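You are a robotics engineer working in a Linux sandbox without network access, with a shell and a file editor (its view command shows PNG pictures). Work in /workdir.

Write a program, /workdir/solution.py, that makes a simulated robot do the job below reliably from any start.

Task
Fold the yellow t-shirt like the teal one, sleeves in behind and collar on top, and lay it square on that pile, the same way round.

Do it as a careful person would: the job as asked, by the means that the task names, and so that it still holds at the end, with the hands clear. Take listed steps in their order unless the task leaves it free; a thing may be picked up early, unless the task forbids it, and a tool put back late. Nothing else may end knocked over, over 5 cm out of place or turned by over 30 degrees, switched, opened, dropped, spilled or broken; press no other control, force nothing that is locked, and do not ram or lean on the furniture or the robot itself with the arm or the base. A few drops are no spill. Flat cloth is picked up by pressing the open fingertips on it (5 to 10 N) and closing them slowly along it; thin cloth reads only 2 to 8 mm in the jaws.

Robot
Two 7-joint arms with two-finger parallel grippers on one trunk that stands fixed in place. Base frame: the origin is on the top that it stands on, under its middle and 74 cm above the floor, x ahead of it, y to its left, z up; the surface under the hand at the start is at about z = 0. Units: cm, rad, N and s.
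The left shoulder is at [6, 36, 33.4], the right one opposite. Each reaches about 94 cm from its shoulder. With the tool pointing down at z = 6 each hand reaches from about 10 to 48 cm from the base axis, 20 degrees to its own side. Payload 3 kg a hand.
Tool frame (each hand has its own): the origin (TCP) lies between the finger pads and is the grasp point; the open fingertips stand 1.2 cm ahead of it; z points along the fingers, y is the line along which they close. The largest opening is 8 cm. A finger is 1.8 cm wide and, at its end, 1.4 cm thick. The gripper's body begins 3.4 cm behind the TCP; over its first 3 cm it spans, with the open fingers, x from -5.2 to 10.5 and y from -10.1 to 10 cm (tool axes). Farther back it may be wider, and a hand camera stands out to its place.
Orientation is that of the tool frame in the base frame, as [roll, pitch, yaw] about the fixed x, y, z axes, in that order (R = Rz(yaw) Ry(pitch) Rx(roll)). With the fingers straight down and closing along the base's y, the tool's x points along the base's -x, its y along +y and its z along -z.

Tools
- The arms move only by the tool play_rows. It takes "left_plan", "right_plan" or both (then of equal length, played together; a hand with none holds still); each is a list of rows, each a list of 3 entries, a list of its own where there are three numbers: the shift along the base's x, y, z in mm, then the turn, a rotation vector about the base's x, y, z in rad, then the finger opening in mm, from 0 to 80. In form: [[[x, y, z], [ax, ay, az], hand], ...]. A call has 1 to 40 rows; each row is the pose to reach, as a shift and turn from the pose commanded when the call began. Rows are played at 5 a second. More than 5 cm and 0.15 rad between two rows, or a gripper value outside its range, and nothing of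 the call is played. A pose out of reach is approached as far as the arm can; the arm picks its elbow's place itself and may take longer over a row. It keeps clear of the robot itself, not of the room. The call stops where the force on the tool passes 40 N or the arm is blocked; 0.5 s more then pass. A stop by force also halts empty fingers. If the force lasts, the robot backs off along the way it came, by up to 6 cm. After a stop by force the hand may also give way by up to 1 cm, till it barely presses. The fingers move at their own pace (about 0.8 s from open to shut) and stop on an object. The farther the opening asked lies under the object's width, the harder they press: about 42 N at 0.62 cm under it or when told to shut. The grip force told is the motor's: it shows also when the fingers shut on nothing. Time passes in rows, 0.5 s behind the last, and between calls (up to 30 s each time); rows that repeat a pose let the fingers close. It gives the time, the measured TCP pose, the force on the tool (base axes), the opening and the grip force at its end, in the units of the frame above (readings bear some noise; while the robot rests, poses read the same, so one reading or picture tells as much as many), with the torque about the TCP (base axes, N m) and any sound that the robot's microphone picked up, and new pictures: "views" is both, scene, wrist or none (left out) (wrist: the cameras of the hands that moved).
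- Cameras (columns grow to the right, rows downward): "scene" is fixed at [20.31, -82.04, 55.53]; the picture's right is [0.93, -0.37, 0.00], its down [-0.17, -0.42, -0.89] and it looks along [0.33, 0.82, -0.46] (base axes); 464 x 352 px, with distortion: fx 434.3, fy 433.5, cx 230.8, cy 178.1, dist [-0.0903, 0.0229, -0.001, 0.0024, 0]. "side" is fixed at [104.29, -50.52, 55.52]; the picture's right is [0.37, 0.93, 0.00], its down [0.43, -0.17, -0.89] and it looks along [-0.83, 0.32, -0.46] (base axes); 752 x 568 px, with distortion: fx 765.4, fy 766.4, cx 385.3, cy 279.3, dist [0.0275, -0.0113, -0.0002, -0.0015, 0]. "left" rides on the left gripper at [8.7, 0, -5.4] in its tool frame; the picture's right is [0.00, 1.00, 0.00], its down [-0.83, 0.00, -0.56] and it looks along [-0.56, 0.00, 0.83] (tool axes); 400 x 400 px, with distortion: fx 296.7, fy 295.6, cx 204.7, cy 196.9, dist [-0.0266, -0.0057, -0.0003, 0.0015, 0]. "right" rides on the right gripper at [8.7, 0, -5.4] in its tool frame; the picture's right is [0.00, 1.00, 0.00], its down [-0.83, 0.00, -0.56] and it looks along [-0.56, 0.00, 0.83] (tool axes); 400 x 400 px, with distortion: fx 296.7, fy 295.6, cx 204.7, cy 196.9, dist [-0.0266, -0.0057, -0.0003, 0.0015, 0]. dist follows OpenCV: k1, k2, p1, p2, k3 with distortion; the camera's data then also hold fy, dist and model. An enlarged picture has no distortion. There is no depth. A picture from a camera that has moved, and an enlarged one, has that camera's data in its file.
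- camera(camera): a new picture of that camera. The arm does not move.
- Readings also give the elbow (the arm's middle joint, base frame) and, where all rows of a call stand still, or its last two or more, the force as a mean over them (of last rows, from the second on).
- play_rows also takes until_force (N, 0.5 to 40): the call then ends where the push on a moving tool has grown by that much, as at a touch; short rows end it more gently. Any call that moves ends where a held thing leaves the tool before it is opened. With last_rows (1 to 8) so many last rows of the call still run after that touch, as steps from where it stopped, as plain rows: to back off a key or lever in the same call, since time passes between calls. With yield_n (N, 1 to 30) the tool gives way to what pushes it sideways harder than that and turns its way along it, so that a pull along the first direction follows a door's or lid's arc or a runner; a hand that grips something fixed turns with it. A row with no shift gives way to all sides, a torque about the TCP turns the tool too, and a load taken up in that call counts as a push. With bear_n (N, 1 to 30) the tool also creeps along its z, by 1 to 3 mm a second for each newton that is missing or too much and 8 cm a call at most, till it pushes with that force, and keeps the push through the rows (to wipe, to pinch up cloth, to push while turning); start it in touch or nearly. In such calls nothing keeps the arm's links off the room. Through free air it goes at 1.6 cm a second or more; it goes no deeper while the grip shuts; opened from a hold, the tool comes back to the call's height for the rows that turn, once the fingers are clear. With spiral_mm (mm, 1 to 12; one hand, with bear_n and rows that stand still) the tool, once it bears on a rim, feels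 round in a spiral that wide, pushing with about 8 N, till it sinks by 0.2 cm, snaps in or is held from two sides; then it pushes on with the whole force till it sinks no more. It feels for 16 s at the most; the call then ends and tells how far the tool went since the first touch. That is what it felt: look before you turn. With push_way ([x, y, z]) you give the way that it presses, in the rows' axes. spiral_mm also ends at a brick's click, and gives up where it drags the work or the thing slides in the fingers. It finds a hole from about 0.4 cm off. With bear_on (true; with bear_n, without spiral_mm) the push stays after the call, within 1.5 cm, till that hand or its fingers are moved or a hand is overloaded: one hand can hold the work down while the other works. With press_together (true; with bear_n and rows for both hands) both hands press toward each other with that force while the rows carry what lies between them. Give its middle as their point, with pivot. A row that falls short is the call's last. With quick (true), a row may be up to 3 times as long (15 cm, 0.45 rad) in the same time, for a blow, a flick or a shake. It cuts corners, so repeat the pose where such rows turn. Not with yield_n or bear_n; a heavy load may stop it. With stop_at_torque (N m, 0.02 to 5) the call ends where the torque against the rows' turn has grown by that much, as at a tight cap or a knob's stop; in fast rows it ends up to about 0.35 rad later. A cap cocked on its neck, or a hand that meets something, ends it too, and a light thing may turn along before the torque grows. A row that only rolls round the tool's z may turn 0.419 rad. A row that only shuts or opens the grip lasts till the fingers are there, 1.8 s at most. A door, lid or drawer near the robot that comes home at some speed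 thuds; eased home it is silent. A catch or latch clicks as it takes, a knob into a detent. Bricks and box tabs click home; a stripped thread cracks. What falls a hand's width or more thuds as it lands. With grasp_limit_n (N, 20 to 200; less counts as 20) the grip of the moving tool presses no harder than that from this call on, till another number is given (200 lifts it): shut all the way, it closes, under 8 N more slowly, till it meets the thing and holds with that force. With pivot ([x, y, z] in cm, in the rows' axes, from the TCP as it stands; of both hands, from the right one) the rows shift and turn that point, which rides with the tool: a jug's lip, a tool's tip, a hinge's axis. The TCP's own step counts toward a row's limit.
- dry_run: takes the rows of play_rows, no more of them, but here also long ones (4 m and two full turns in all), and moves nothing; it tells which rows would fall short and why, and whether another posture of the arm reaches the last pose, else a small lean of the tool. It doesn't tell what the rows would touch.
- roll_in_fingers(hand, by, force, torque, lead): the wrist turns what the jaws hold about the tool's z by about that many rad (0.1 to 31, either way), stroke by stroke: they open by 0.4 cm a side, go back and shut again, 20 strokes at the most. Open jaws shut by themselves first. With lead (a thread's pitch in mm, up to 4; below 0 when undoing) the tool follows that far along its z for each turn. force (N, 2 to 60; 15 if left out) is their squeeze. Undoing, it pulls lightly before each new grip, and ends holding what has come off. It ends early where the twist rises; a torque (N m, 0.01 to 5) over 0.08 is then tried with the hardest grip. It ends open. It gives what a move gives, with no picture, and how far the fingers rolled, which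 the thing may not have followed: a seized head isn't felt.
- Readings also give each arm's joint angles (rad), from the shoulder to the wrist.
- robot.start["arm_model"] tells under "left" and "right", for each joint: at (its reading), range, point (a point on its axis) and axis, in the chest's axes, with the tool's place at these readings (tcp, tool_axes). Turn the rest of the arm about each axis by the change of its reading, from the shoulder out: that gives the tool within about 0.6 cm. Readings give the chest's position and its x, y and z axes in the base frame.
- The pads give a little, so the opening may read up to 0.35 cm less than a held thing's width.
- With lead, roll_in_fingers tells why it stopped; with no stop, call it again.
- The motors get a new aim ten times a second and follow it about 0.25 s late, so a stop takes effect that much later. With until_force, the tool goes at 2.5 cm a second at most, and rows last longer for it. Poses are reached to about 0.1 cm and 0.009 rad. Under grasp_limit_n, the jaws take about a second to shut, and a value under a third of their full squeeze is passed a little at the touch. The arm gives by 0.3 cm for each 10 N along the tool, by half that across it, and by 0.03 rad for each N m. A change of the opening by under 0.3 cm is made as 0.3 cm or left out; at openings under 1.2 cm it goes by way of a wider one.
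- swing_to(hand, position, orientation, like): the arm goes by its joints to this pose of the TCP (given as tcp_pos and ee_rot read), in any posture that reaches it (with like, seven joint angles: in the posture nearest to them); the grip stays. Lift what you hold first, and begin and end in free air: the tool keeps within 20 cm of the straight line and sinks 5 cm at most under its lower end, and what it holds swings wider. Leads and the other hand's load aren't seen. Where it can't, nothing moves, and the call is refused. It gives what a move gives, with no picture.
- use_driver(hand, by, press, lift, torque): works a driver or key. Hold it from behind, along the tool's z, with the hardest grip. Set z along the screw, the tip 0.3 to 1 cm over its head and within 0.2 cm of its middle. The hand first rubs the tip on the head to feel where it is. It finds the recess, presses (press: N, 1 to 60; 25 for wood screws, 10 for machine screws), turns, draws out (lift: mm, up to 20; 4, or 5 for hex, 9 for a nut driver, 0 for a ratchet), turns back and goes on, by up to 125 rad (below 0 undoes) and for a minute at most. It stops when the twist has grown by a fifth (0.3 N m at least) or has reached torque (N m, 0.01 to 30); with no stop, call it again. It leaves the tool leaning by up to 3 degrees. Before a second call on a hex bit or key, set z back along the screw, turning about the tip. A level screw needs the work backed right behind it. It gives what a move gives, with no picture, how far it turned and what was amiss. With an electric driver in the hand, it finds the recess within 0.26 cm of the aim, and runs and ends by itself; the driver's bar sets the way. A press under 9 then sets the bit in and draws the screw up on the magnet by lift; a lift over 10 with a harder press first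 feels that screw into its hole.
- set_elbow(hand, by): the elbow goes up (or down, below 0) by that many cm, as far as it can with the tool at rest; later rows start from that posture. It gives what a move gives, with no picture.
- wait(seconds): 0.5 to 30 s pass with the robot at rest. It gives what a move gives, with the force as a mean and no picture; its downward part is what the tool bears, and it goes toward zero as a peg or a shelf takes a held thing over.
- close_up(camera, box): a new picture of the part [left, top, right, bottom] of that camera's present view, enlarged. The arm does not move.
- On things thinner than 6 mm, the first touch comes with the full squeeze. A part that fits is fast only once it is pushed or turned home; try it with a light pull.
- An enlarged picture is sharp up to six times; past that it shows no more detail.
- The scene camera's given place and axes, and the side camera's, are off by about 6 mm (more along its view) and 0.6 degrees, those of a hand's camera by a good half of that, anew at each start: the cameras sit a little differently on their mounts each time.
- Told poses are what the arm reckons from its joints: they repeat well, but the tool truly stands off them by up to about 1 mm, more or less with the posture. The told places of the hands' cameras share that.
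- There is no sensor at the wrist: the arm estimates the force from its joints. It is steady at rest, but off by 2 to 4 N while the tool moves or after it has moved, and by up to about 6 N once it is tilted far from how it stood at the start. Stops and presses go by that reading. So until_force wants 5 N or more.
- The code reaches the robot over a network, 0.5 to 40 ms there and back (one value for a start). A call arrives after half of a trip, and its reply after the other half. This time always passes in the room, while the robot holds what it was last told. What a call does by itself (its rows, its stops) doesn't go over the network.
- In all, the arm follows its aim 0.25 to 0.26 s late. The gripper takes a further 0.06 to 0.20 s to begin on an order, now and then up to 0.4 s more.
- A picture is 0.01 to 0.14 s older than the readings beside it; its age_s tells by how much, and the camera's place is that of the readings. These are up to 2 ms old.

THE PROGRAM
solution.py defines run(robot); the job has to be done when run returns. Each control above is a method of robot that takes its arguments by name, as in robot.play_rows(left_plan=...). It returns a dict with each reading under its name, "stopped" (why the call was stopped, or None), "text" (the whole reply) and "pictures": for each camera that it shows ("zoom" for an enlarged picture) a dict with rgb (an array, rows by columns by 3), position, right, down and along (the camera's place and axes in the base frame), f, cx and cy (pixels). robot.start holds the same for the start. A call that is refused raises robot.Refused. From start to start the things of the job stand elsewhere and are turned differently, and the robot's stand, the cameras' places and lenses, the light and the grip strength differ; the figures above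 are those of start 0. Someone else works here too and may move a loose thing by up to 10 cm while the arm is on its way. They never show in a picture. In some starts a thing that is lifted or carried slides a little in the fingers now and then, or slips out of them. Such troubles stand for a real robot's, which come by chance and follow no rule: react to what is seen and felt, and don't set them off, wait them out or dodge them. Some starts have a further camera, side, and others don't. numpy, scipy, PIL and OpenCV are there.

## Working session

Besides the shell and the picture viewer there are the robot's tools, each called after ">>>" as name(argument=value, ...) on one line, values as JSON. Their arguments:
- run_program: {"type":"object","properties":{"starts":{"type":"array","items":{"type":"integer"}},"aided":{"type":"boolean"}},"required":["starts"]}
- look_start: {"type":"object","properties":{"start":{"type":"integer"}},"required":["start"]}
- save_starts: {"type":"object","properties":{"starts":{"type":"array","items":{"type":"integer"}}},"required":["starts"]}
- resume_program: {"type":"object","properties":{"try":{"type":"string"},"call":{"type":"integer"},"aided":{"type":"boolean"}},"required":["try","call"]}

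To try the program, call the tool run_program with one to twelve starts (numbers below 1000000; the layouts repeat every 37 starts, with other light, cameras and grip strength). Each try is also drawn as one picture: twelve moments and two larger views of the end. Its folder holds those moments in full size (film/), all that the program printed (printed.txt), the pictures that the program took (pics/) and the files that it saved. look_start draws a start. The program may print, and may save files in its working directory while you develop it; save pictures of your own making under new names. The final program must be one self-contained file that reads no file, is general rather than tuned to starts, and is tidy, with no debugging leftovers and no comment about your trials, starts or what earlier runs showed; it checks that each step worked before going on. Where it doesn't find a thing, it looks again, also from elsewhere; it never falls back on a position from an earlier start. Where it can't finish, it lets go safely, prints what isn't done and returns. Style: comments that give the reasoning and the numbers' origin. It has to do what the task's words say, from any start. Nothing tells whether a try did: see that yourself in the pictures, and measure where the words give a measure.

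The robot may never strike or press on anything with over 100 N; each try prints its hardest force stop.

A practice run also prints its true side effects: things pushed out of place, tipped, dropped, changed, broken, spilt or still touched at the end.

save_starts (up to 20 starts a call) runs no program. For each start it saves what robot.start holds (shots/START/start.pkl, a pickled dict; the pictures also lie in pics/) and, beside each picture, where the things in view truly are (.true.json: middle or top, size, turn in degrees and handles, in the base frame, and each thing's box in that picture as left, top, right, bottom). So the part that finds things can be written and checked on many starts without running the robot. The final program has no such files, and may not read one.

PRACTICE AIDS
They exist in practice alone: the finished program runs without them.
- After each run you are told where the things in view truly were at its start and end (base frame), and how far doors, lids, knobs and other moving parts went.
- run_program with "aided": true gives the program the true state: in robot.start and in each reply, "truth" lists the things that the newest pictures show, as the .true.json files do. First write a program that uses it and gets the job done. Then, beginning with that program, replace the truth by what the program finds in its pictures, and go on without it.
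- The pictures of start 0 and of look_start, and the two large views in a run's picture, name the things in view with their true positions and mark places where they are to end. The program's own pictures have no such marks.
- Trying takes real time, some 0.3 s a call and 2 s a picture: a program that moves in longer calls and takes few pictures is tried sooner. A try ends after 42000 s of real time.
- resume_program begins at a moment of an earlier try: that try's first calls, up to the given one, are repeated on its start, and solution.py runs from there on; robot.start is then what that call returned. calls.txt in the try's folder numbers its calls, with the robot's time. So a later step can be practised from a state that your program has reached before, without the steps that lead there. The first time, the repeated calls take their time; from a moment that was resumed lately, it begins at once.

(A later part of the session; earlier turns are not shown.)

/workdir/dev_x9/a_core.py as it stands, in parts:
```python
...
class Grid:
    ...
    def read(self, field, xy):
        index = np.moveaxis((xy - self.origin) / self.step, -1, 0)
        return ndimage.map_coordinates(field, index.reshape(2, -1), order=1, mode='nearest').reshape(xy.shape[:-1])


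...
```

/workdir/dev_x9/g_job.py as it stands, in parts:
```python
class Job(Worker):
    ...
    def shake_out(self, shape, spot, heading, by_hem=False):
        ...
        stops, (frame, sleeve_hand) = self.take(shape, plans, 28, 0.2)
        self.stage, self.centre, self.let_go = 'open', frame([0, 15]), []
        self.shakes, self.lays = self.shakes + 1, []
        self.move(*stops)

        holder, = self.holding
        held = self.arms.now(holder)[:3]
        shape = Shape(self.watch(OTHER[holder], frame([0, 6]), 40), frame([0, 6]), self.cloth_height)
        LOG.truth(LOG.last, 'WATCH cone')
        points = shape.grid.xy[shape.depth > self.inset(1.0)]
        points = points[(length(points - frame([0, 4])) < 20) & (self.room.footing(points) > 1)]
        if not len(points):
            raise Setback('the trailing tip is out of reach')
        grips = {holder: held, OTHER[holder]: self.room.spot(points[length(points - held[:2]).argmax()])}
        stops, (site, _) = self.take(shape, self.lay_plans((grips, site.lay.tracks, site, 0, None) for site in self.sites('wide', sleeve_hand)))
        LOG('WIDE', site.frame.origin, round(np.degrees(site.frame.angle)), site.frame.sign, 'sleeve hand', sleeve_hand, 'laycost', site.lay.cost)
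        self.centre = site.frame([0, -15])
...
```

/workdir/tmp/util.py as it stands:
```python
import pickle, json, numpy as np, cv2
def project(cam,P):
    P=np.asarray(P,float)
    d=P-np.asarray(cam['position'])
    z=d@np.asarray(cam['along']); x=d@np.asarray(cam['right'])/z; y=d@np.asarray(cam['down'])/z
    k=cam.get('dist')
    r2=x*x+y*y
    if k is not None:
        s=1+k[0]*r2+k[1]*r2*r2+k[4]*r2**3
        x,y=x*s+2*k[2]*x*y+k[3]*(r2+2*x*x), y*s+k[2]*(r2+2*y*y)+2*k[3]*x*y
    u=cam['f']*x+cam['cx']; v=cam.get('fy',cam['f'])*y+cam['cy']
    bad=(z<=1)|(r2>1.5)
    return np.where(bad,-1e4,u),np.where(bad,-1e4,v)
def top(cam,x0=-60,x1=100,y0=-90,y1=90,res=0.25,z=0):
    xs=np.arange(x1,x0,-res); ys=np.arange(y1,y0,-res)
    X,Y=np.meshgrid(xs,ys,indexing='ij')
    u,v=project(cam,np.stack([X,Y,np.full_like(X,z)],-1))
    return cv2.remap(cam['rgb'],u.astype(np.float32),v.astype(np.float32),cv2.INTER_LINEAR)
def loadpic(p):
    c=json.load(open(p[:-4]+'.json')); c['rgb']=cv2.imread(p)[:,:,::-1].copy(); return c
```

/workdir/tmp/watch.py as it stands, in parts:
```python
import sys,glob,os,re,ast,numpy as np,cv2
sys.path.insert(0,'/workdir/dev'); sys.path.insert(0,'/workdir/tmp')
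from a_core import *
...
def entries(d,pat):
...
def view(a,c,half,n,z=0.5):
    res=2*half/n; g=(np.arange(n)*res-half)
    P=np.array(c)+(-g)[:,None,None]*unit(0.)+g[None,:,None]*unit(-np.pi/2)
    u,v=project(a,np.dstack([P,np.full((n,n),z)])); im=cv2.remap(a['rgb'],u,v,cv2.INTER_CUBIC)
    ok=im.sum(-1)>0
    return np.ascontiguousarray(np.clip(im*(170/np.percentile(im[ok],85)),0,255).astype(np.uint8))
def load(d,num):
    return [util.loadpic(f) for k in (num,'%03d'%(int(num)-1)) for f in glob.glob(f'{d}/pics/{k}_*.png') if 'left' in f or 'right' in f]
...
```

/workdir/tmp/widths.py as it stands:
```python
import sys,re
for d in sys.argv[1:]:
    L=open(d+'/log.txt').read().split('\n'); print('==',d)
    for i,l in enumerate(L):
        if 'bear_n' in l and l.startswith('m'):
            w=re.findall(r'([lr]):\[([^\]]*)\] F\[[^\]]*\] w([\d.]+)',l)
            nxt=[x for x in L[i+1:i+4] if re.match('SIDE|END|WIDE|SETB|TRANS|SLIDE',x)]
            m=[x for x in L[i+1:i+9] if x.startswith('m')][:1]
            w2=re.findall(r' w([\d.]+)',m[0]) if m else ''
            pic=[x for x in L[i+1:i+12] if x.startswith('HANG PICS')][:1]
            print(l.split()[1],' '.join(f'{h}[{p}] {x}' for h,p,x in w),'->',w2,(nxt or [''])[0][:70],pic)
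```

View /workdir/tmp/a.png

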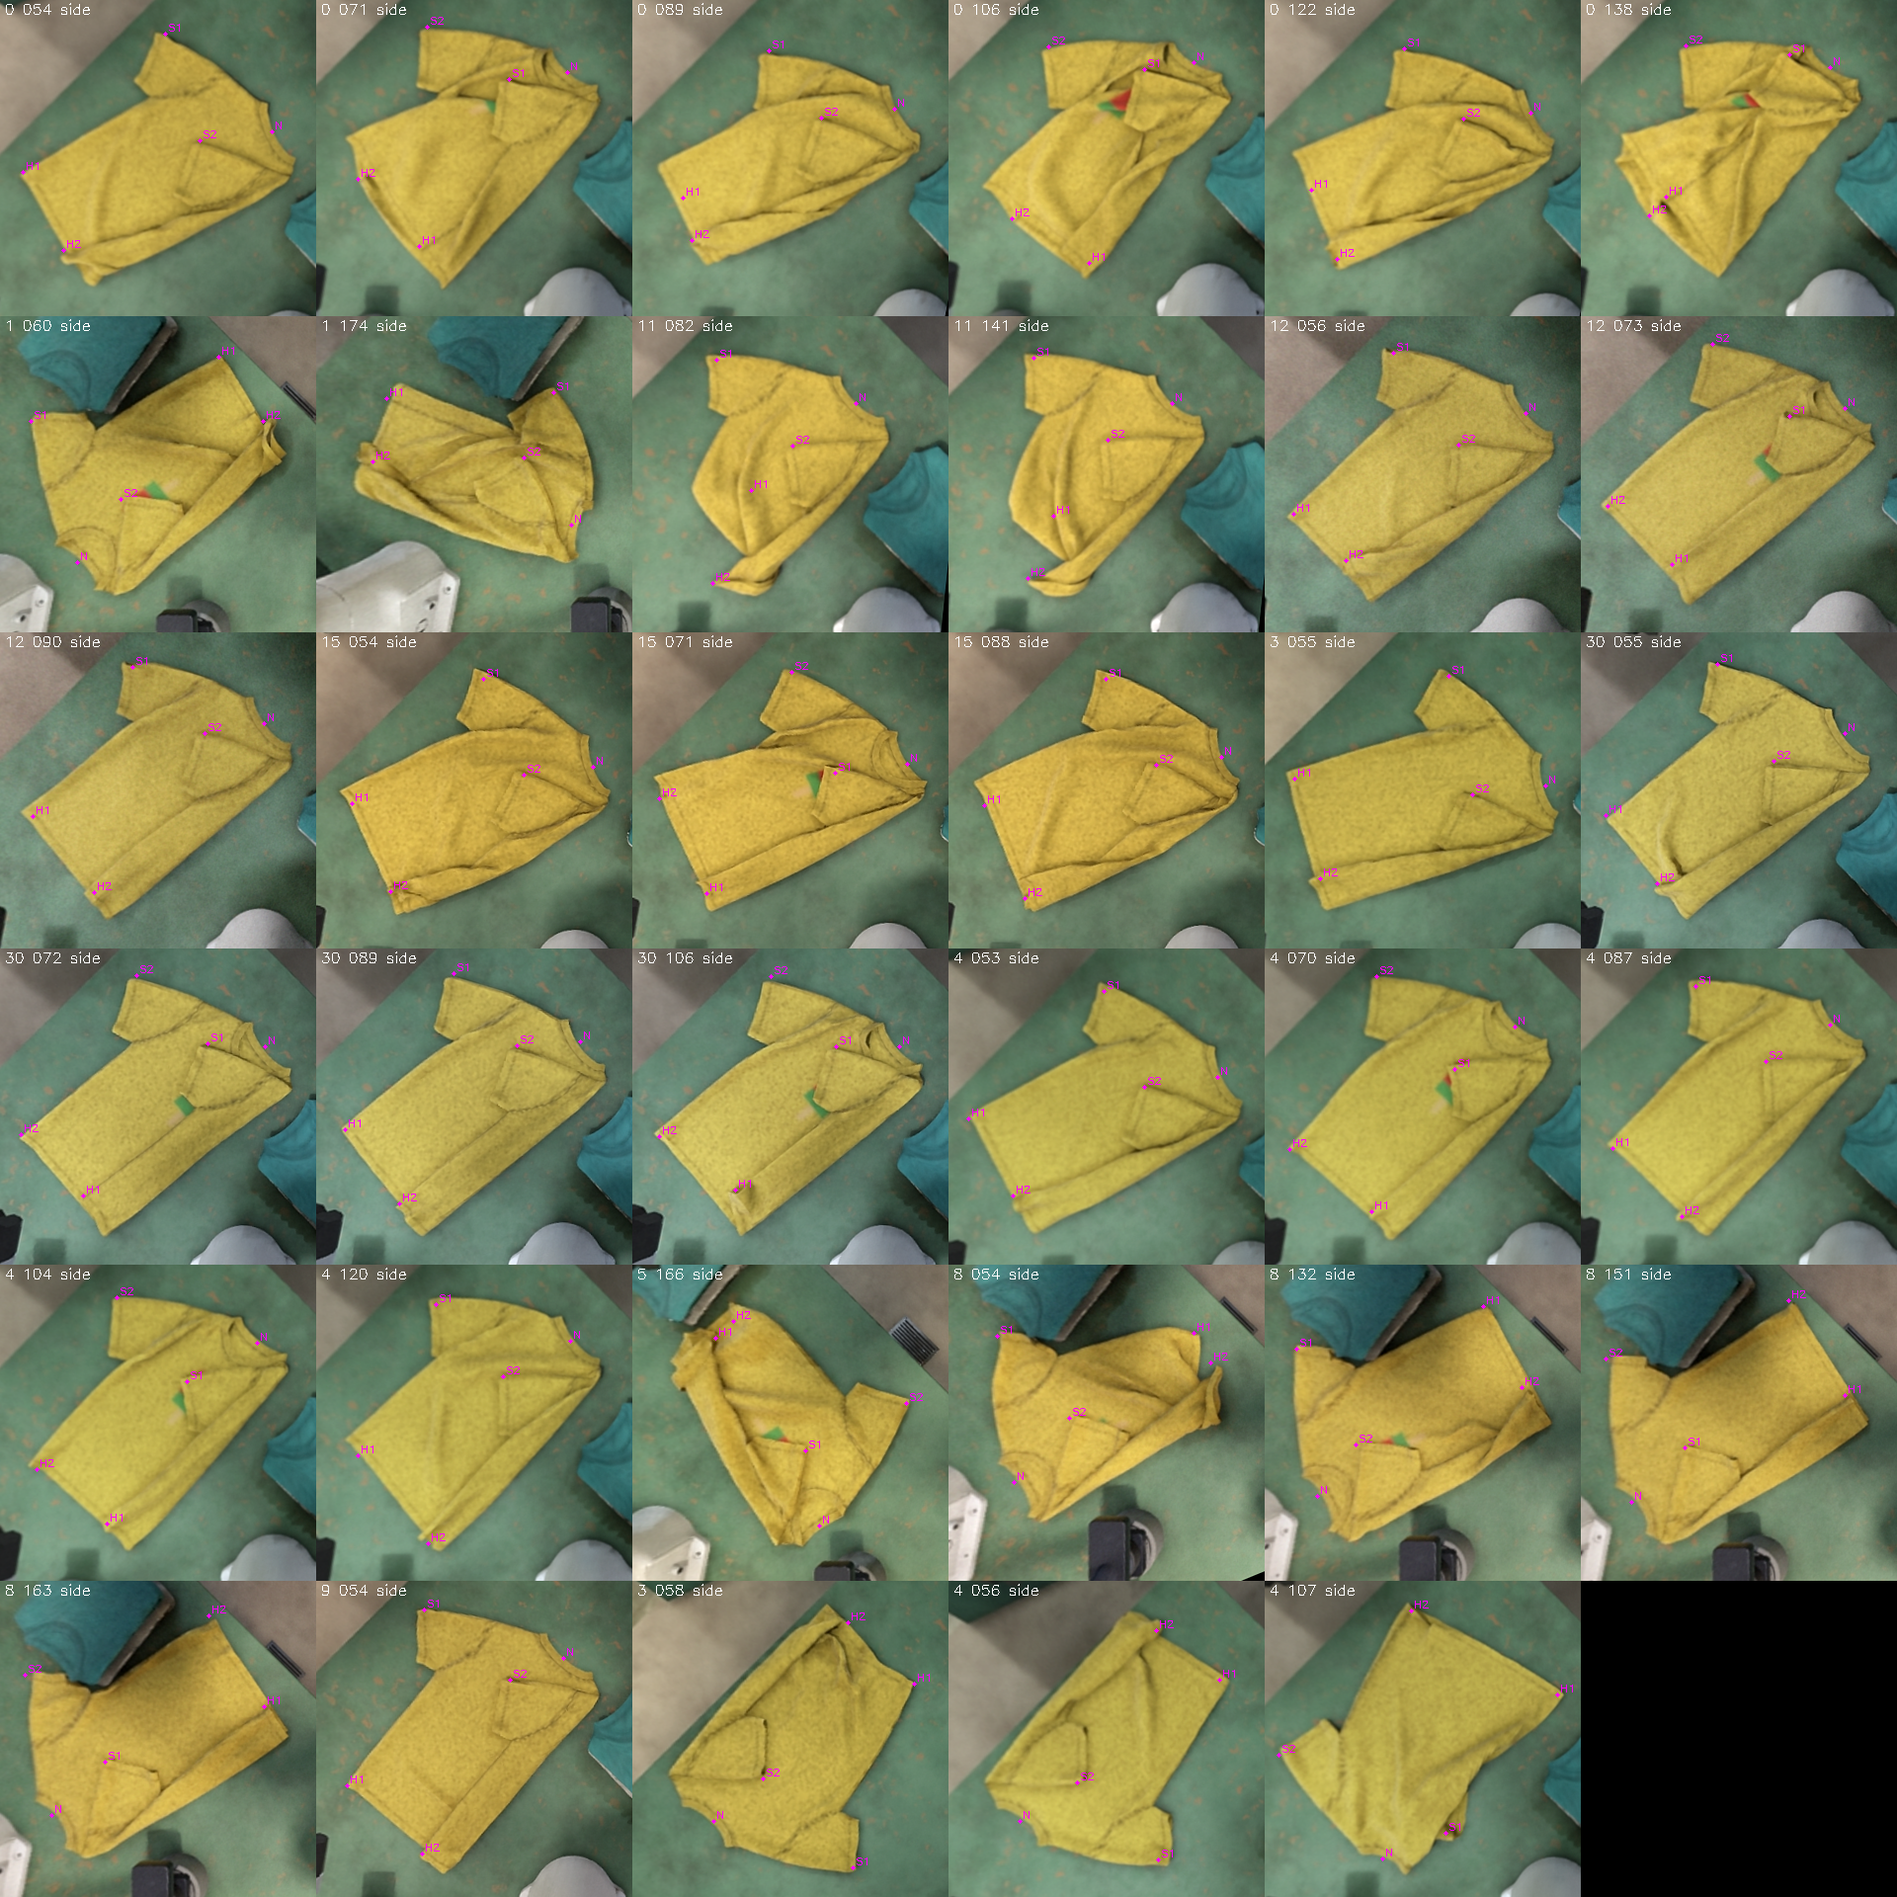

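```bash
cd /workdir; diff dev_x7/f_moves.py dev/f_moves.py; grep -n "def side_grips" -A24 dev_x7/g_job.py; python tmp/widths.py runs/016_start{0,12,30,4,8,9,3} | grep -E '==|rough 0|SIDE' | cut -c1-200; grep -h 'SIDE berth' runs/016_start{0,12,30,4,8,9,3}/log.txt | awk '{print $(NF-4)}' | tr '\n' ' '
```

```text
19c19
< def carried(hand, a0, b0, a, b):
---
> def carried(grips, tracks):
21,26c21,27
<     d0, d1 = (SIDE[hand] * (p - q)[:2] for p, q in ((a0, b0), (a[0], b[0])))
<     turn0, turn1 = (np.pi / 2 + wrap(bearing(d) - np.pi / 2) for d in (d0, d1))
<     half = SIDE[hand] * min(length(a0 - b0), length(d1)) / 2 * unit(turn0 + t * (turn1 - turn0))
<     middle = (np.outer(1 - t, a0 + b0) + np.outer(t, a[0] + b[0]))[:, :2] / 2
<     z = np.maximum(a[0, 2] * np.array([0.42, 0.8, 1, 1]), max(a0[2], b0[2]))
<     return np.vstack([a0, np.c_[middle + half, z], a]), np.vstack([b0, np.c_[middle - half, z], b])
---
>     start, end = np.array([grips[h] for h in HANDS]), np.array([tracks[h][0] for h in HANDS])
>     across = [(left - right)[:2] for left, right in (start, end)]
>     turns = [np.pi / 2 + wrap(bearing(d) - np.pi / 2) for d in across]
>     half = min(length(start[0] - start[1]), length(across[1])) / 2 * unit(turns[0] + t * (turns[1] - turns[0]))
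>     middle = (np.outer(1 - t, start.mean(0)) + np.outer(t, end.mean(0)))[:, :2]
>     z = np.maximum(end[0, 2] * np.array([0.42, 0.8, 1, 1]), start[:, 2].max())
>     return {h: np.vstack([grips[h], np.c_[middle + SIDE[h] * half, z], tracks[h]]) for h in HANDS}
34c35,36
<         self.empty_pinches = 0
---
>         self.empty_pinches = self.alarms = 0
>         self.dice = np.random.default_rng(0)
81a84,95
>     def ready_poses(self, plan, variety):
>         offsets = np.vstack([[0, 0], *(r * unit(np.arange(6) * np.pi / 3) for r in (4, 8))])
>         poses, spheres, costs = {}, {}, {}
>         for h, first in plan.stops[0].items():
>             above = [shifted(backed(first, up), offset) for up in (17, 24) for offset in offsets]
>             poses[h] = np.array([self.arms.now(h)] if h in self.holding else above if h in plan.pinching else [first])
>             spheres[h], cost = self.room.arm_cost(h, poses[h])
>             costs[h] = (cost + worry(links(h, poses[h])[1] - 23) + worry(length(poses[h][:, :2]) - 16)
>                         + 0.03 * length(poses[h][:, :3] - first[:3]) + variety * self.dice.random(len(cost)))
>         total = costs['left'][:, None] + costs['right'] + worry((gaps(spheres['left'][:, None], spheres['right']) - 3) / 2)
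>         return {h: poses[h][k] for h, k in zip(HANDS, np.unravel_index(total.argmin(), total.shape)) if h not in self.holding}
> 
84c98
<         for _ in range(70):
---
>         for attempt in range(60):
86,90c100,101
<             first = plan.stops[0]
<             apart = spaced(first, 2 * max(0, 27 - length((first['left'] - first['right'])[:2])) ** 0.75)
<             ready = {h: backed(apart[h], 17) if h in plan.pinching else first[h] for h in HANDS if h not in self.holding}
<             miss = None
<             if any(length((self.arms.now(h) - p)[:3]) > 12 or abs((self.arms.now(h) - p)[3]) > 1.1 for h, p in ready.items()):
---
>             ready, miss = self.ready_poses(plan, 0.15 * swings), None
>             if attempt % 12 == 11 or any(length((self.arms.now(h) - p)[:3]) > 13 or abs((self.arms.now(h) - p)[3]) > 1.1 for h, p in ready.items()):
92c103
<                 if swings > 6:
---
>                 if swings > 8:
100c111
<                 LOG('plan cost', plan.cost, 'extra', plan.extra, 'tries', _, 'swings', swings)
---
>                 LOG('plan cost', plan.cost, 'extra', plan.extra, 'tries', attempt, 'swings', swings)
106a118,119
>         if not plans:
>             raise NoWay('no place to take the cloth to')
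110c123,125
<             if not all(shape.still_at(self.arms.reading['pictures'][h], stops[0][h][:2]) for h in plan.pinching):
---
>             moved = any(shape.change(self.arms.reading['pictures'][h], stops[0][h][:2]) > 0.15 * (1 + self.alarms) for h in plan.pinching)
>             self.alarms = self.alarms + 1 if moved else 0
>             if moved:
112c127
<             low = {h: shifted(changed(p, grip=opening), [0, 0, 0.25 + thickness + 0.5 * length(p[4:6])]) for h, p in stops[0].items() if h in plan.pinching}
---
>             low = {h: shifted(changed(p, grip=opening), [0, 0, 0.12 + thickness + 0.5 * length(p[4:6])]) for h, p in stops[0].items() if h in plan.pinching}
117c132
<             self.empty_pinches = self.empty_pinches + 1 if any(self.arms.width(h) < 0.1 for h in low) else 0
---
>             self.empty_pinches = self.empty_pinches + 1 if any(self.arms.width(h) < 0.14 for h in low) else 0
128c143
<     def carry_and_lay(self, stops, feel=0.0):
---
>     def carry_and_lay(self, stops, feel=0.0, speeds=(23, 22, 11)):
130c145
<             self.move(*stops[:4])
---
>             self.move(*at_speed(stops[:4], speeds[0]))
135d149
<             LOG.shot(self.arms, 'HANG', 'scene')
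137,139c151,153
<             self.move(*stops[:3], stops[4])
<             LOG.shot(self.arms, 'HANG', 'scene')
<         self.move(*at_speed(stops[5:7], 22), *at_speed(stops[7:], 11))
---
>             self.move(*at_speed([*stops[:3], stops[4]], speeds[0]))
>         LOG.shot(self.arms, 'HANG', 'scene')
>         self.move(*at_speed(stops[5:7], speeds[1]), *at_speed(stops[7:], speeds[2]))
84:    def side_grips(self, shape, top, corners):
85-        folded = shape.inside(top([13, -6.5])) < 0
86-        x = FOLD - 1.3 * folded
87-        shoulder = top([x, np.clip(shape.extent(top, 1, [x], 1)[0], -4, -1) - self.inset(1.4)])
88-        expected = top([FOLD if folded else 16.3, -43])
89-        clean = [c for c in corners if c.flaw < 0.8 and length(c.apex - expected) < 6 and not folded]
90-        if clean:
91-            across, along = sorted(clean[0].edges, key=lambda edge: edge @ top.axes[0])
92-            hem_x = HEM_X
93-            hem = clean[0].apex + (16.3 - hem_x) * across + self.inset(1.4) * along
94-            span = length(hem - shoulder) + STRETCH
95-        else:
96-            near = [tip for tip in self.let_go if length(tip - expected) < 15] + [expected]
97-            hem = shape.tip(near[0], top.axes[0] - top.axes[1], 7, self.room, self.inset(1.15))
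98-            hem_x, span = FOLD if folded else HEM_CORNER[0], 38.3
99-        if hem is None or min(self.room.footing(shoulder), self.room.footing(hem)) < 0.7:
100-            return None
101-        points = [SHOULDER, (hem_x, SHOULDER[1] - np.sqrt(span ** 2 - (hem_x - FOLD) ** 2))]
102-        LOG('  side', top.sign, 'clean', bool(clean), 'folded', folded, 'chord', length(hem - shoulder), 'seen', top.local(shoulder), top.local(hem))
103-        return (self.room.spot(shoulder), self.room.spot(hem)), points, 0 if clean else 2 if folded else 1
104-
105-    def lay_on_side(self, shape, tops, corners):
106-        options = []
107-        for flaw, top in tops:
108-            found = self.side_grips(shape, top, corners)
== runs/016_start0
t=92.3 l[20.6, -17.4, 1.5, -0.3, -0.0, -0.0] 0.36 r[56.8, -28.5, 1.4, 2.8, 0.0, -0.0] 0.33 -> ['0.36', '0.33'] SIDE berth [36.0, -14.0] 300 1 drag 14 rough 1 flap on top True ['HANG PICS 047']
t=126.0 l[32.0, 6.1, 1.5, -1.0, 0.0, 0.0] 0.24 r[51.6, -27.4, 1.5, 2.1, 0.0, 0.0] 0.39 -> ['0.24', '0.36'] SIDE berth [34.0, -20.0] 320 1 drag 14 rough 0 flap on top True ['HANG PICS 064']
t=156.8 l[30.3, 1.5, 1.4, -0.9, -0.0, -0.0] 0.33 r[51.5, -25.8, 1.5, 2.2, 0.0, -0.0] 0.39 -> ['0.3', '0.36'] SIDE berth [36.0, -14.0] 300 1 drag 14 rough 1 flap on top True ['HANG PICS 082']
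t=188.0 l[29.5, 4.5, 1.6, -1.0, 0.0, -0.0] 0.36 r[50.2, -25.8, 1.4, 2.2, -0.0, 0.0] 0.3 -> ['0.36', '0.27'] SIDE berth [34.0, -20.0] 320 1 drag 14 rough 0 flap on top True ['HANG PICS 099']
t=218.1 l[25.9, 0.8, 1.5, -0.8, 0.0, -0.0] 0.33 r[50.7, -23.6, 1.5, 2.4, -0.0, -0.0] 0.33 -> ['0.3', '0.33'] SIDE berth [36.0, -14.0] 300 1 drag 14 rough 1 flap on top True ['HANG PICS 116']
t=251.9 l[32.3, 4.4, 1.5, -1.0, 0.0, -0.0] 0.27 r[50.3, -26.5, 1.5, 2.1, 0.0, 0.0] 0.3 -> ['0.27', '0.27'] SIDE berth [34.0, -20.0] 320 1 drag 14 rough 0 flap on top True ['HANG PICS 132']
== runs/016_start12
t=92.6 l[16.8, -12.2, 1.6, -0.1, 0.0, -0.0] 0.39 r[53.0, -16.0, 1.5, 3.0, 0.0, -0.0] 0.39 -> ['0.39', '0.36'] SIDE berth [34.0, -20.0] 310 1 drag 14 rough 1 flap on top True ['HANG PICS 049']
t=120.3 l[23.7, -1.6, 1.5, -0.8, 0.0, -0.0] 0.25 r[51.0, -28.7, 1.5, 2.4, 0.0, -0.0] 0.25 -> ['0.25', '0.22'] SIDE berth [34.0, -20.0] 310 1 drag 14 rough 0 flap on top True ['HANG PICS 066']
t=149.9 l[24.4, 0.5, 1.5, -0.8, -0.0, -0.0] 0.39 r[50.3, -27.7, 1.5, 2.3, 0.0, -0.0] 0.42 -> ['0.39', '0.39'] SIDE berth [34.0, -20.0] 310 1 drag 14 rough 0 flap on top True ['HANG PICS 083']
== runs/016_start30
t=92.9 l[20.2, -15.4, 1.5, -0.3, 0.0, -0.0] 0.41 r[56.2, -25.9, 1.4, 2.9, 0.0, -0.0] 0.38 -> ['0.41', '0.38'] SIDE berth [34.0, -22.0] 310 1 drag 14 rough 1 flap on top True ['HANG PICS 048']
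t=124.7 l[26.2, -3.6, 1.5, -0.9, 0.0, -0.0] 0.38 r[51.0, -32.4, 1.5, 2.3, -0.0, 0.0] 0.27 -> ['0.36', '0.25'] SIDE berth [34.0, -22.0] 310 1 drag 14 rough 0 flap on top True ['HANG PICS 065']
t=154.8 l[24.5, -2.7, 1.5, -0.9, 0.0, -0.0] 0.34 r[49.6, -32.0, 1.5, 2.3, 0.0, 0.0] 0.36 -> ['0.32', '0.34'] SIDE berth [34.0, -22.0] 310 1 drag 14 rough 0 flap on top True ['HANG PICS 082']
t=186.4 l[24.9, -2.5, 1.5, -0.9, 0.0, -0.0] 0.38 r[49.8, -31.5, 1.5, 2.3, 0.0, 0.0] 0.2 -> ['0.34', '0.2'] SIDE berth [34.0, -22.0] 310 1 drag 14 rough 0 flap on top True ['HANG PICS 099']
== runs/016_start4
t=89.1 l[18.7, -14.4, 1.6, -0.3, 0.0, -0.0] 0.36 r[54.9, -24.3, 1.4, 2.9, 0.0, -0.0] 0.36 -> ['0.36', '0.32'] SIDE berth [34.0, -12.0] 300 1 drag 14 rough 0 flap on top True ['HANG PICS 046']
t=120.9 l[35.2, 11.0, 1.5, -1.2, -0.0, -0.0] 0.4 r[49.2, -25.1, 1.4, 1.9, -0.0, -0.0] 0.4 -> ['0.36', '0.36'] SIDE berth [34.0, -18.0] 320 1 drag 14 rough 0 flap on top True ['HANG PICS 063']
t=152.2 l[27.0, 5.3, 1.5, -0.9, 0.0, -0.0] 0.36 r[52.3, -24.0, 1.4, 2.3, 0.0, -0.0] 0.36 -> ['0.36', '0.36'] SIDE berth [34.0, -18.0] 320 1 drag 14 rough 0 flap on top True ['HANG PICS 080']
t=185.6 l[27.2, 4.1, 1.5, -0.9, -0.0, -0.0] 0.4 r[52.0, -25.3, 1.5, 2.3, -0.0, 0.0] 0.28 -> ['0.4', '0.28'] SIDE berth [34.0, -18.0] 320 1 drag 14 rough 0 flap on top True ['HANG PICS 097']
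t=216.9 l[26.6, 4.1, 1.5, -0.9, -0.0, -0.0] 0.28 r[51.4, -25.2, 1.4, 2.3, 0.0, -0.0] 0.4 -> ['0.24', '0.4'] SIDE berth [34.0, -18.0] 320 1 drag 14 rough 0 flap on top True ['HANG PICS 113']
== runs/016_start8
t=89.8 l[46.9, 36.2, 1.5, -2.3, -0.0, 0.0] 0.41 r[21.5, 9.6, 1.4, 0.8, 0.0, -0.0] 0.65 -> ['0.37', '0.51'] SIDE berth [22.0, 4.0] 120 -1 drag 14 rough 1 flap on top True ['HANG PICS 047']
t=221.4 l[48.6, 35.8, 1.5, -2.3, 0.0, -0.0] 0.37 r[21.7, 8.8, 1.4, 0.8, 0.0, 0.0] 0.41 -> ['0.37', '0.37'] SIDE berth [22.0, 4.0] 120 -1 drag 14 rough 1 flap on top True ['HANG PICS 125']
t=257.1 l[20.8, 23.5, 1.7, -1.0, -0.3, 0.4] 0.31 r[42.5, -7.6, 1.7, 2.2, -0.1, 0.2] 0.27 -> ['0.31', '0.27'] SIDE berth [22.0, 4.0] 120 -1 drag 14 rough 0 flap on top True ['HANG PICS 141']
== runs/016_start9
t=86.5 l[17.9, -15.7, 1.6, 0.2, 0.0, -0.0] 0.36 r[50.4, -9.8, 1.5, 3.3, 0.0, -0.0] 0.33 -> ['0.36', '0.33'] SIDE berth [34.0, -20.0] 320 1 drag 14 rough 0 flap on top True ['HANG PICS 046']
== runs/016_start3
t=96.9 l[15.5, 9.6, 1.8, -0.4, -0.3, 0.1] 0.41 r[49.2, -6.2, 1.5, 2.7, 0.0, 0.0] 0.4 -> ['0.39', '0.39'] SIDE berth [32.0, -14.0] 290 1 drag 14 rough 1 flap on top True ['HANG PICS 048']
1 0 1 0 1 0 1 0 0 1 0 0 0 0 0 0 0 0 1 1 0 0 1 
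```

```bash
cd /workdir
HALF=16 python tmp/watch.py 'SURVEY' 3 600 runs/019_start0 runs/019_start9 runs/019_start5; python - <<'E'
import pickle,numpy as np
L=pickle.load(open('/workdir/tmp/layouts.pkl','rb'))
for k,v in L.items():
    p=np.array(v['pile']); a=v['collar']; ax=np.array([np.cos(a),np.sin(a)]); rt=np.array([ax[1],-ax[0]])
    b=np.array([6,-36.]) if p[1]<0 else np.array([6,36.])
    ed=np.array(v['edges'])-np.array(v['ways'])@p
    h=np.array(v['heap']['centre'][:2])-p
    print(k,p,round(np.degrees(a)),'base in pile frame',np.round([(b-p)@rt,(b-p)@ax],1),'heap',np.round([h@rt,h@ax],1),'edges',ed.round(0), 'foldleft dist', np.linalg.norm(p-10*ax-8.5*rt-[6,36]).round(1))
E
```

```text
0 [ 27.4 -47.6] 43 base in pile frame [-23.1  -7.7] heap [-3.7 29.9] edges [54. 92. 15. 24.] foldleft dist 84.6
1 [50.1 17.4] 143 base in pile frame [-11.7  46.4] heap [-1.6 27. ] edges [20. 50. 99. 17.] foldleft dist 56.5
2 [43.6 10.8] 133 base in pile frame [-10.3  44.1] heap [ 0.1 27.1] edges [ 20.  52. 101.  17.] foldleft dist 54.1
3 [ 33.9 -52. ] 42 base in pile frame [-30.6 -10. ] heap [-7.4 27.8] edges [ 53. 103.  17.  17.] foldleft dist 89.6
4 [ 26.1 -46.5] 46 base in pile frame [-21.8  -6.4] heap [-11.9  29. ] edges [ 54. 104.  16.  16.] foldleft dist 84.1
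5 [57.5 30.2] 140 base in pile frame [-28.7  43.2] heap [-2.8 30.2] edges [ 21.  53. 104.  16.] foldleft dist 56.9
6 [58.5 31.6] 138 base in pile frame [-31.9  42. ] heap [-4.4 31. ] edges [18. 53. 97. 15.] foldleft dist 57.0
7 [ 28.9 -46.3] 49 base in pile frame [-24.   -7.3] heap [ 0.4 26.1] edges [52. 95. 17. 25.] foldleft dist 84.9
8 [46.7 14.3] 141 base in pile frame [-8.7 45.3] heap [ 6.1 28.6] edges [24. 52. 96. 16.] foldleft dist 55.3
9 [ 32.4 -50.9] 44 base in pile frame [-29.1  -8.6] heap [-9.5 27.2] edges [ 52. 105.  17.  18.] foldleft dist 88.7
10 [52.2 26.6] 145 base in pile frame [-18.8  43.2] heap [10.6 26.6] edges [26. 53. 95. 16.] foldleft dist 54.2
11 [ 25.7 -44.3] 44 base in pile frame [-19.7  -8.4] heap [-2.8 27.7] edges [ 53. 101.  16.  19.] foldleft dist 81.4
12 [ 28.5 -54.9] 45 base in pile frame [-29.3  -2.5] heap [-0.5 30.5] edges [54. 76. 16. 24.] foldleft dist 92.4
13 [45.7 11. ] 139 base in pile frame [-7.2 46.4] heap [ 7.6 27.2] edges [22. 57. 98. 15.] foldleft dist 56.4
14 [ 28.8 -48.5] 48 base in pile frame [-25.3  -6. ] heap [-7.7 32. ] edges [ 54. 103.  16.  13.] foldleft dist 86.8
15 [ 31.2 -57.4] 53 base in pile frame [-33.    1.9] heap [-1.1 27. ] edges [53. 91. 16. 20.] foldleft dist 97.1
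16 [48.5 16.6] 136 base in pile frame [-15.6  44. ] heap [-2.  26.8] edges [22. 51. 93. 17.] foldleft dist 54.5
17 [ 25.7 -44.5] 48 base in pile frame [-20.3  -6.9] heap [-5.  30.2] edges [ 53. 103.  16.  18.] foldleft dist 82.5
18 [ 25.7 -44. ] 47 base in pile frame [-19.9  -7.6] heap [-8.4 29.6] edges [52. 99. 16. 19.] foldleft dist 81.8
19 [ 27.  -46.5] 45 base in pile frame [-22.3  -7.4] heap [-4.3 30.3] edges [ 54. 104.  14.  16.] foldleft dist 83.9
20 [ 25.9 -45.5] 45 base in pile frame [-20.8  -7.4] heap [ 3.3 31.1] edges [53. 92. 16. 27.] foldleft dist 82.8
21 [48.4 26.8] 184 base in pile frame [12.1 41.7] heap [-10.8  27.7] edges [ 17.  18.  49. 100.] foldleft dist 55.6
22 [ 26.9 -45.7] 47 base in pile frame [-21.9  -7.2] heap [ 1.7 27.3] edges [ 53. 101.  16.  17.] foldleft dist 83.6
23 [49.2 17.6] 142 base in pile frame [-12.1  45.4] heap [ 3.7 23. ] edges [21. 51. 63. 18.] foldleft dist 55.5
24 [ 26.9 -47.5] 49 base in pile frame [-23.3  -5. ] heap [-8.6 30.7] edges [54. 70. 14. 15.] foldleft dist 85.8
25 [ 34.8 -52.2] 50 base in pile frame [-32.5  -6.1] heap [-2.3 24.7] edges [111.  62.  19.   7.] foldleft dist 91.8
26 [ 33.7 -53.5] 45 base in pile frame [-32.   -7.2] heap [-7.7 30.1] edges [ 54. 101.  13.  17.] foldleft dist 91.7
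27 [ 28.1 -49. ] 47 base in pile frame [-25.   -5.6] heap [-2.1 31.1] edges [54. 90. 14. 23.] foldleft dist 87.0
28 [ 29.2 -49.1] 52 base in pile frame [-26.3  -4. ] heap [-2.3 30.2] edges [55. 94. 14. 22.] foldleft dist 88.4
29 [ 28.6 -46.8] 53 base in pile frame [-24.5  -5. ] heap [ 4.9 25.5] edges [52. 92. 17. 25.] foldleft dist 86.2
30 [ 24.3 -51. ] 43 base in pile frame [-23.5  -3.2] heap [-6.  26.8] edges [53. 95. 14. 18.] foldleft dist 87.8
31 [ 24.1 -49. ] 51 base in pile frame [-22.2  -1.3] heap [-5.6 27.1] edges [53. 97. 15. 23.] foldleft dist 87.6
32 [ 27.9 -47.4] 41 base in pile frame [-23.  -9.] heap [-4.2 28.3] edges [54. 68. 17. 15.] foldleft dist 84.0
33 [ 29.  -47.3] 51 base in pile frame [-25.   -5.7] heap [-0.5 28.4] edges [54. 95. 16. 24.] foldleft dist 86.3
34 [44.2 18.1] 139 base in pile frame [-11.6  40.6] heap [ 4.4 26.8] edges [24. 51. 92. 16.] foldleft dist 50.7
35 [ 22.8 -51. ] 47 base in pile frame [-22.5  -0.5] heap [-4.3 28.1] edges [55. 97. 13. 21.] foldleft dist 88.6
36 [ 26.3 -44.9] 48 base in pile frame [-21.  -7.] heap [-6.8 25.8] edges [53. 78. 17. 19.] foldleft dist 83.0
```

View /workdir/tmp/a.png

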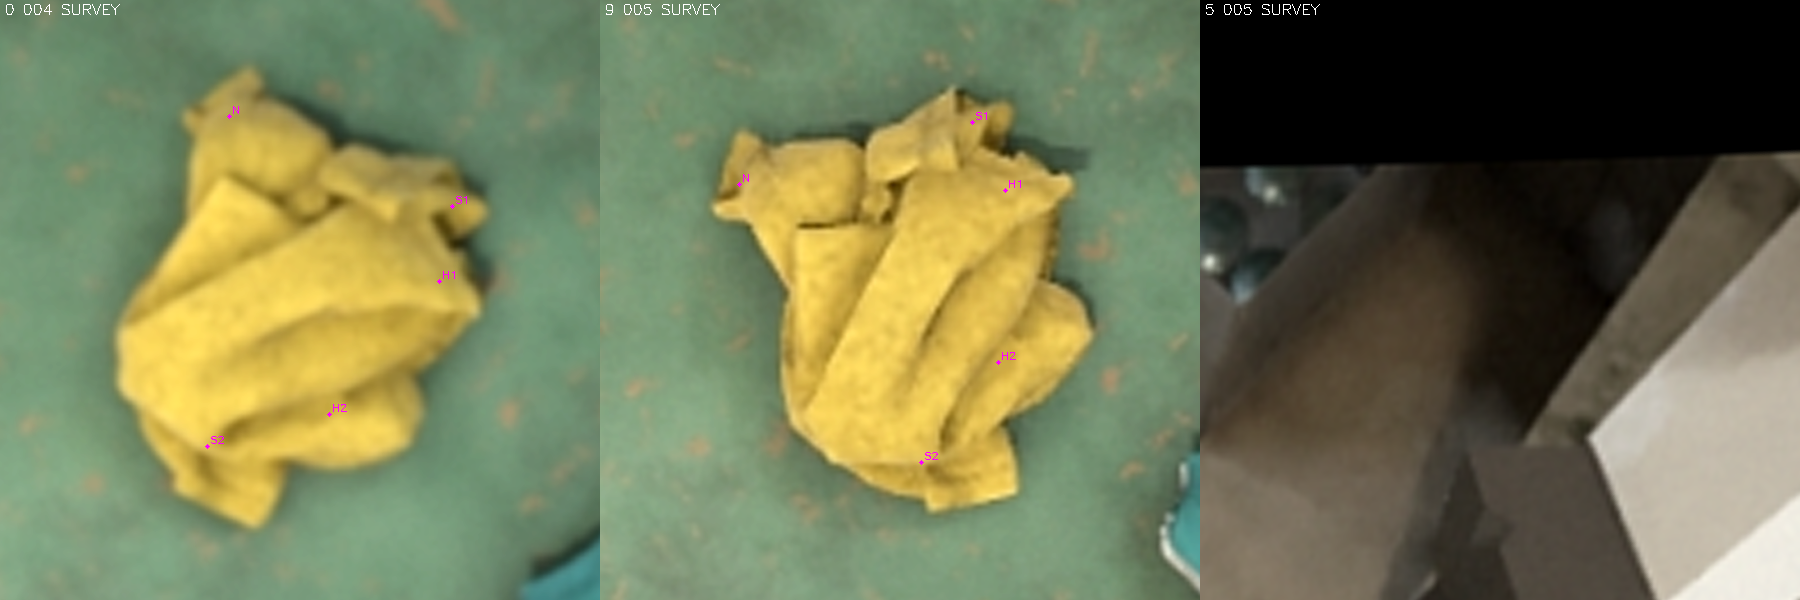

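```bash
cd /workdir; cat > tmp/cones.py <<'E'
import sys,re,numpy as np,cv2
sys.path.insert(0,'/workdir/tmp'); sys.path.insert(0,'/workdir/dev')
from watch import *
ims=[];n=300;half=13
for d in sys.argv[1:]:
    L=open(d+'/log.txt').read().split('\n')
    for tag,num,tr in entries(d,'WATCH cone')[:int(os.environ.get('N',1))]:
        i=[k for k,l in enumerate(L) if l.startswith('WATCH cone PICS '+num)][0]
        l=[x for x in L[i:] if 'bear_n' in x][:1]
        if not l: continue
        g=np.array([float(x) for x in re.search(r'[lr]:\[([^\]]*)\]',l[0])[1].split(',')]); c=g[:2]
        a=load(d,num)[0]; im=view(a,c,half,n,0.5); cv2.putText(im,d.split('_start')[1]+' '+num+' w'+re.search(r' w([\d.]+)',l[0])[1],(4,14),0,0.5,(255,255,255))
        for name,q in zip(('H2','H1','S1','S2','N'),tr or []):
            u,v=int((half-(q[1]-c[1]))*n/2/half),int((half-(q[0]-c[0]))*n/2/half)
            cv2.circle(im,(u,v),2,(255,0,255),-1); cv2.putText(im,f'{name} {q[2]}',(u+3,v-3),0,0.35,(255,0,255))
        cv2.circle(im,(n//2,n//2),4,(0,0,255),1); ims.append(im)
cols=6; ims+=[np.zeros_like(ims[0])]*(-len(ims)%cols)
cv2.imwrite('/workdir/tmp/a.png',np.vstack([np.hstack(ims[i:i+cols]) for i in range(0,len(ims),cols)])[:,:,::-1])
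E
python tmp/cones.py runs/019_start{9,11,12,5,1,8,3,4,0,30,15,21} runs/016_start*
```

```text
(no output)
```

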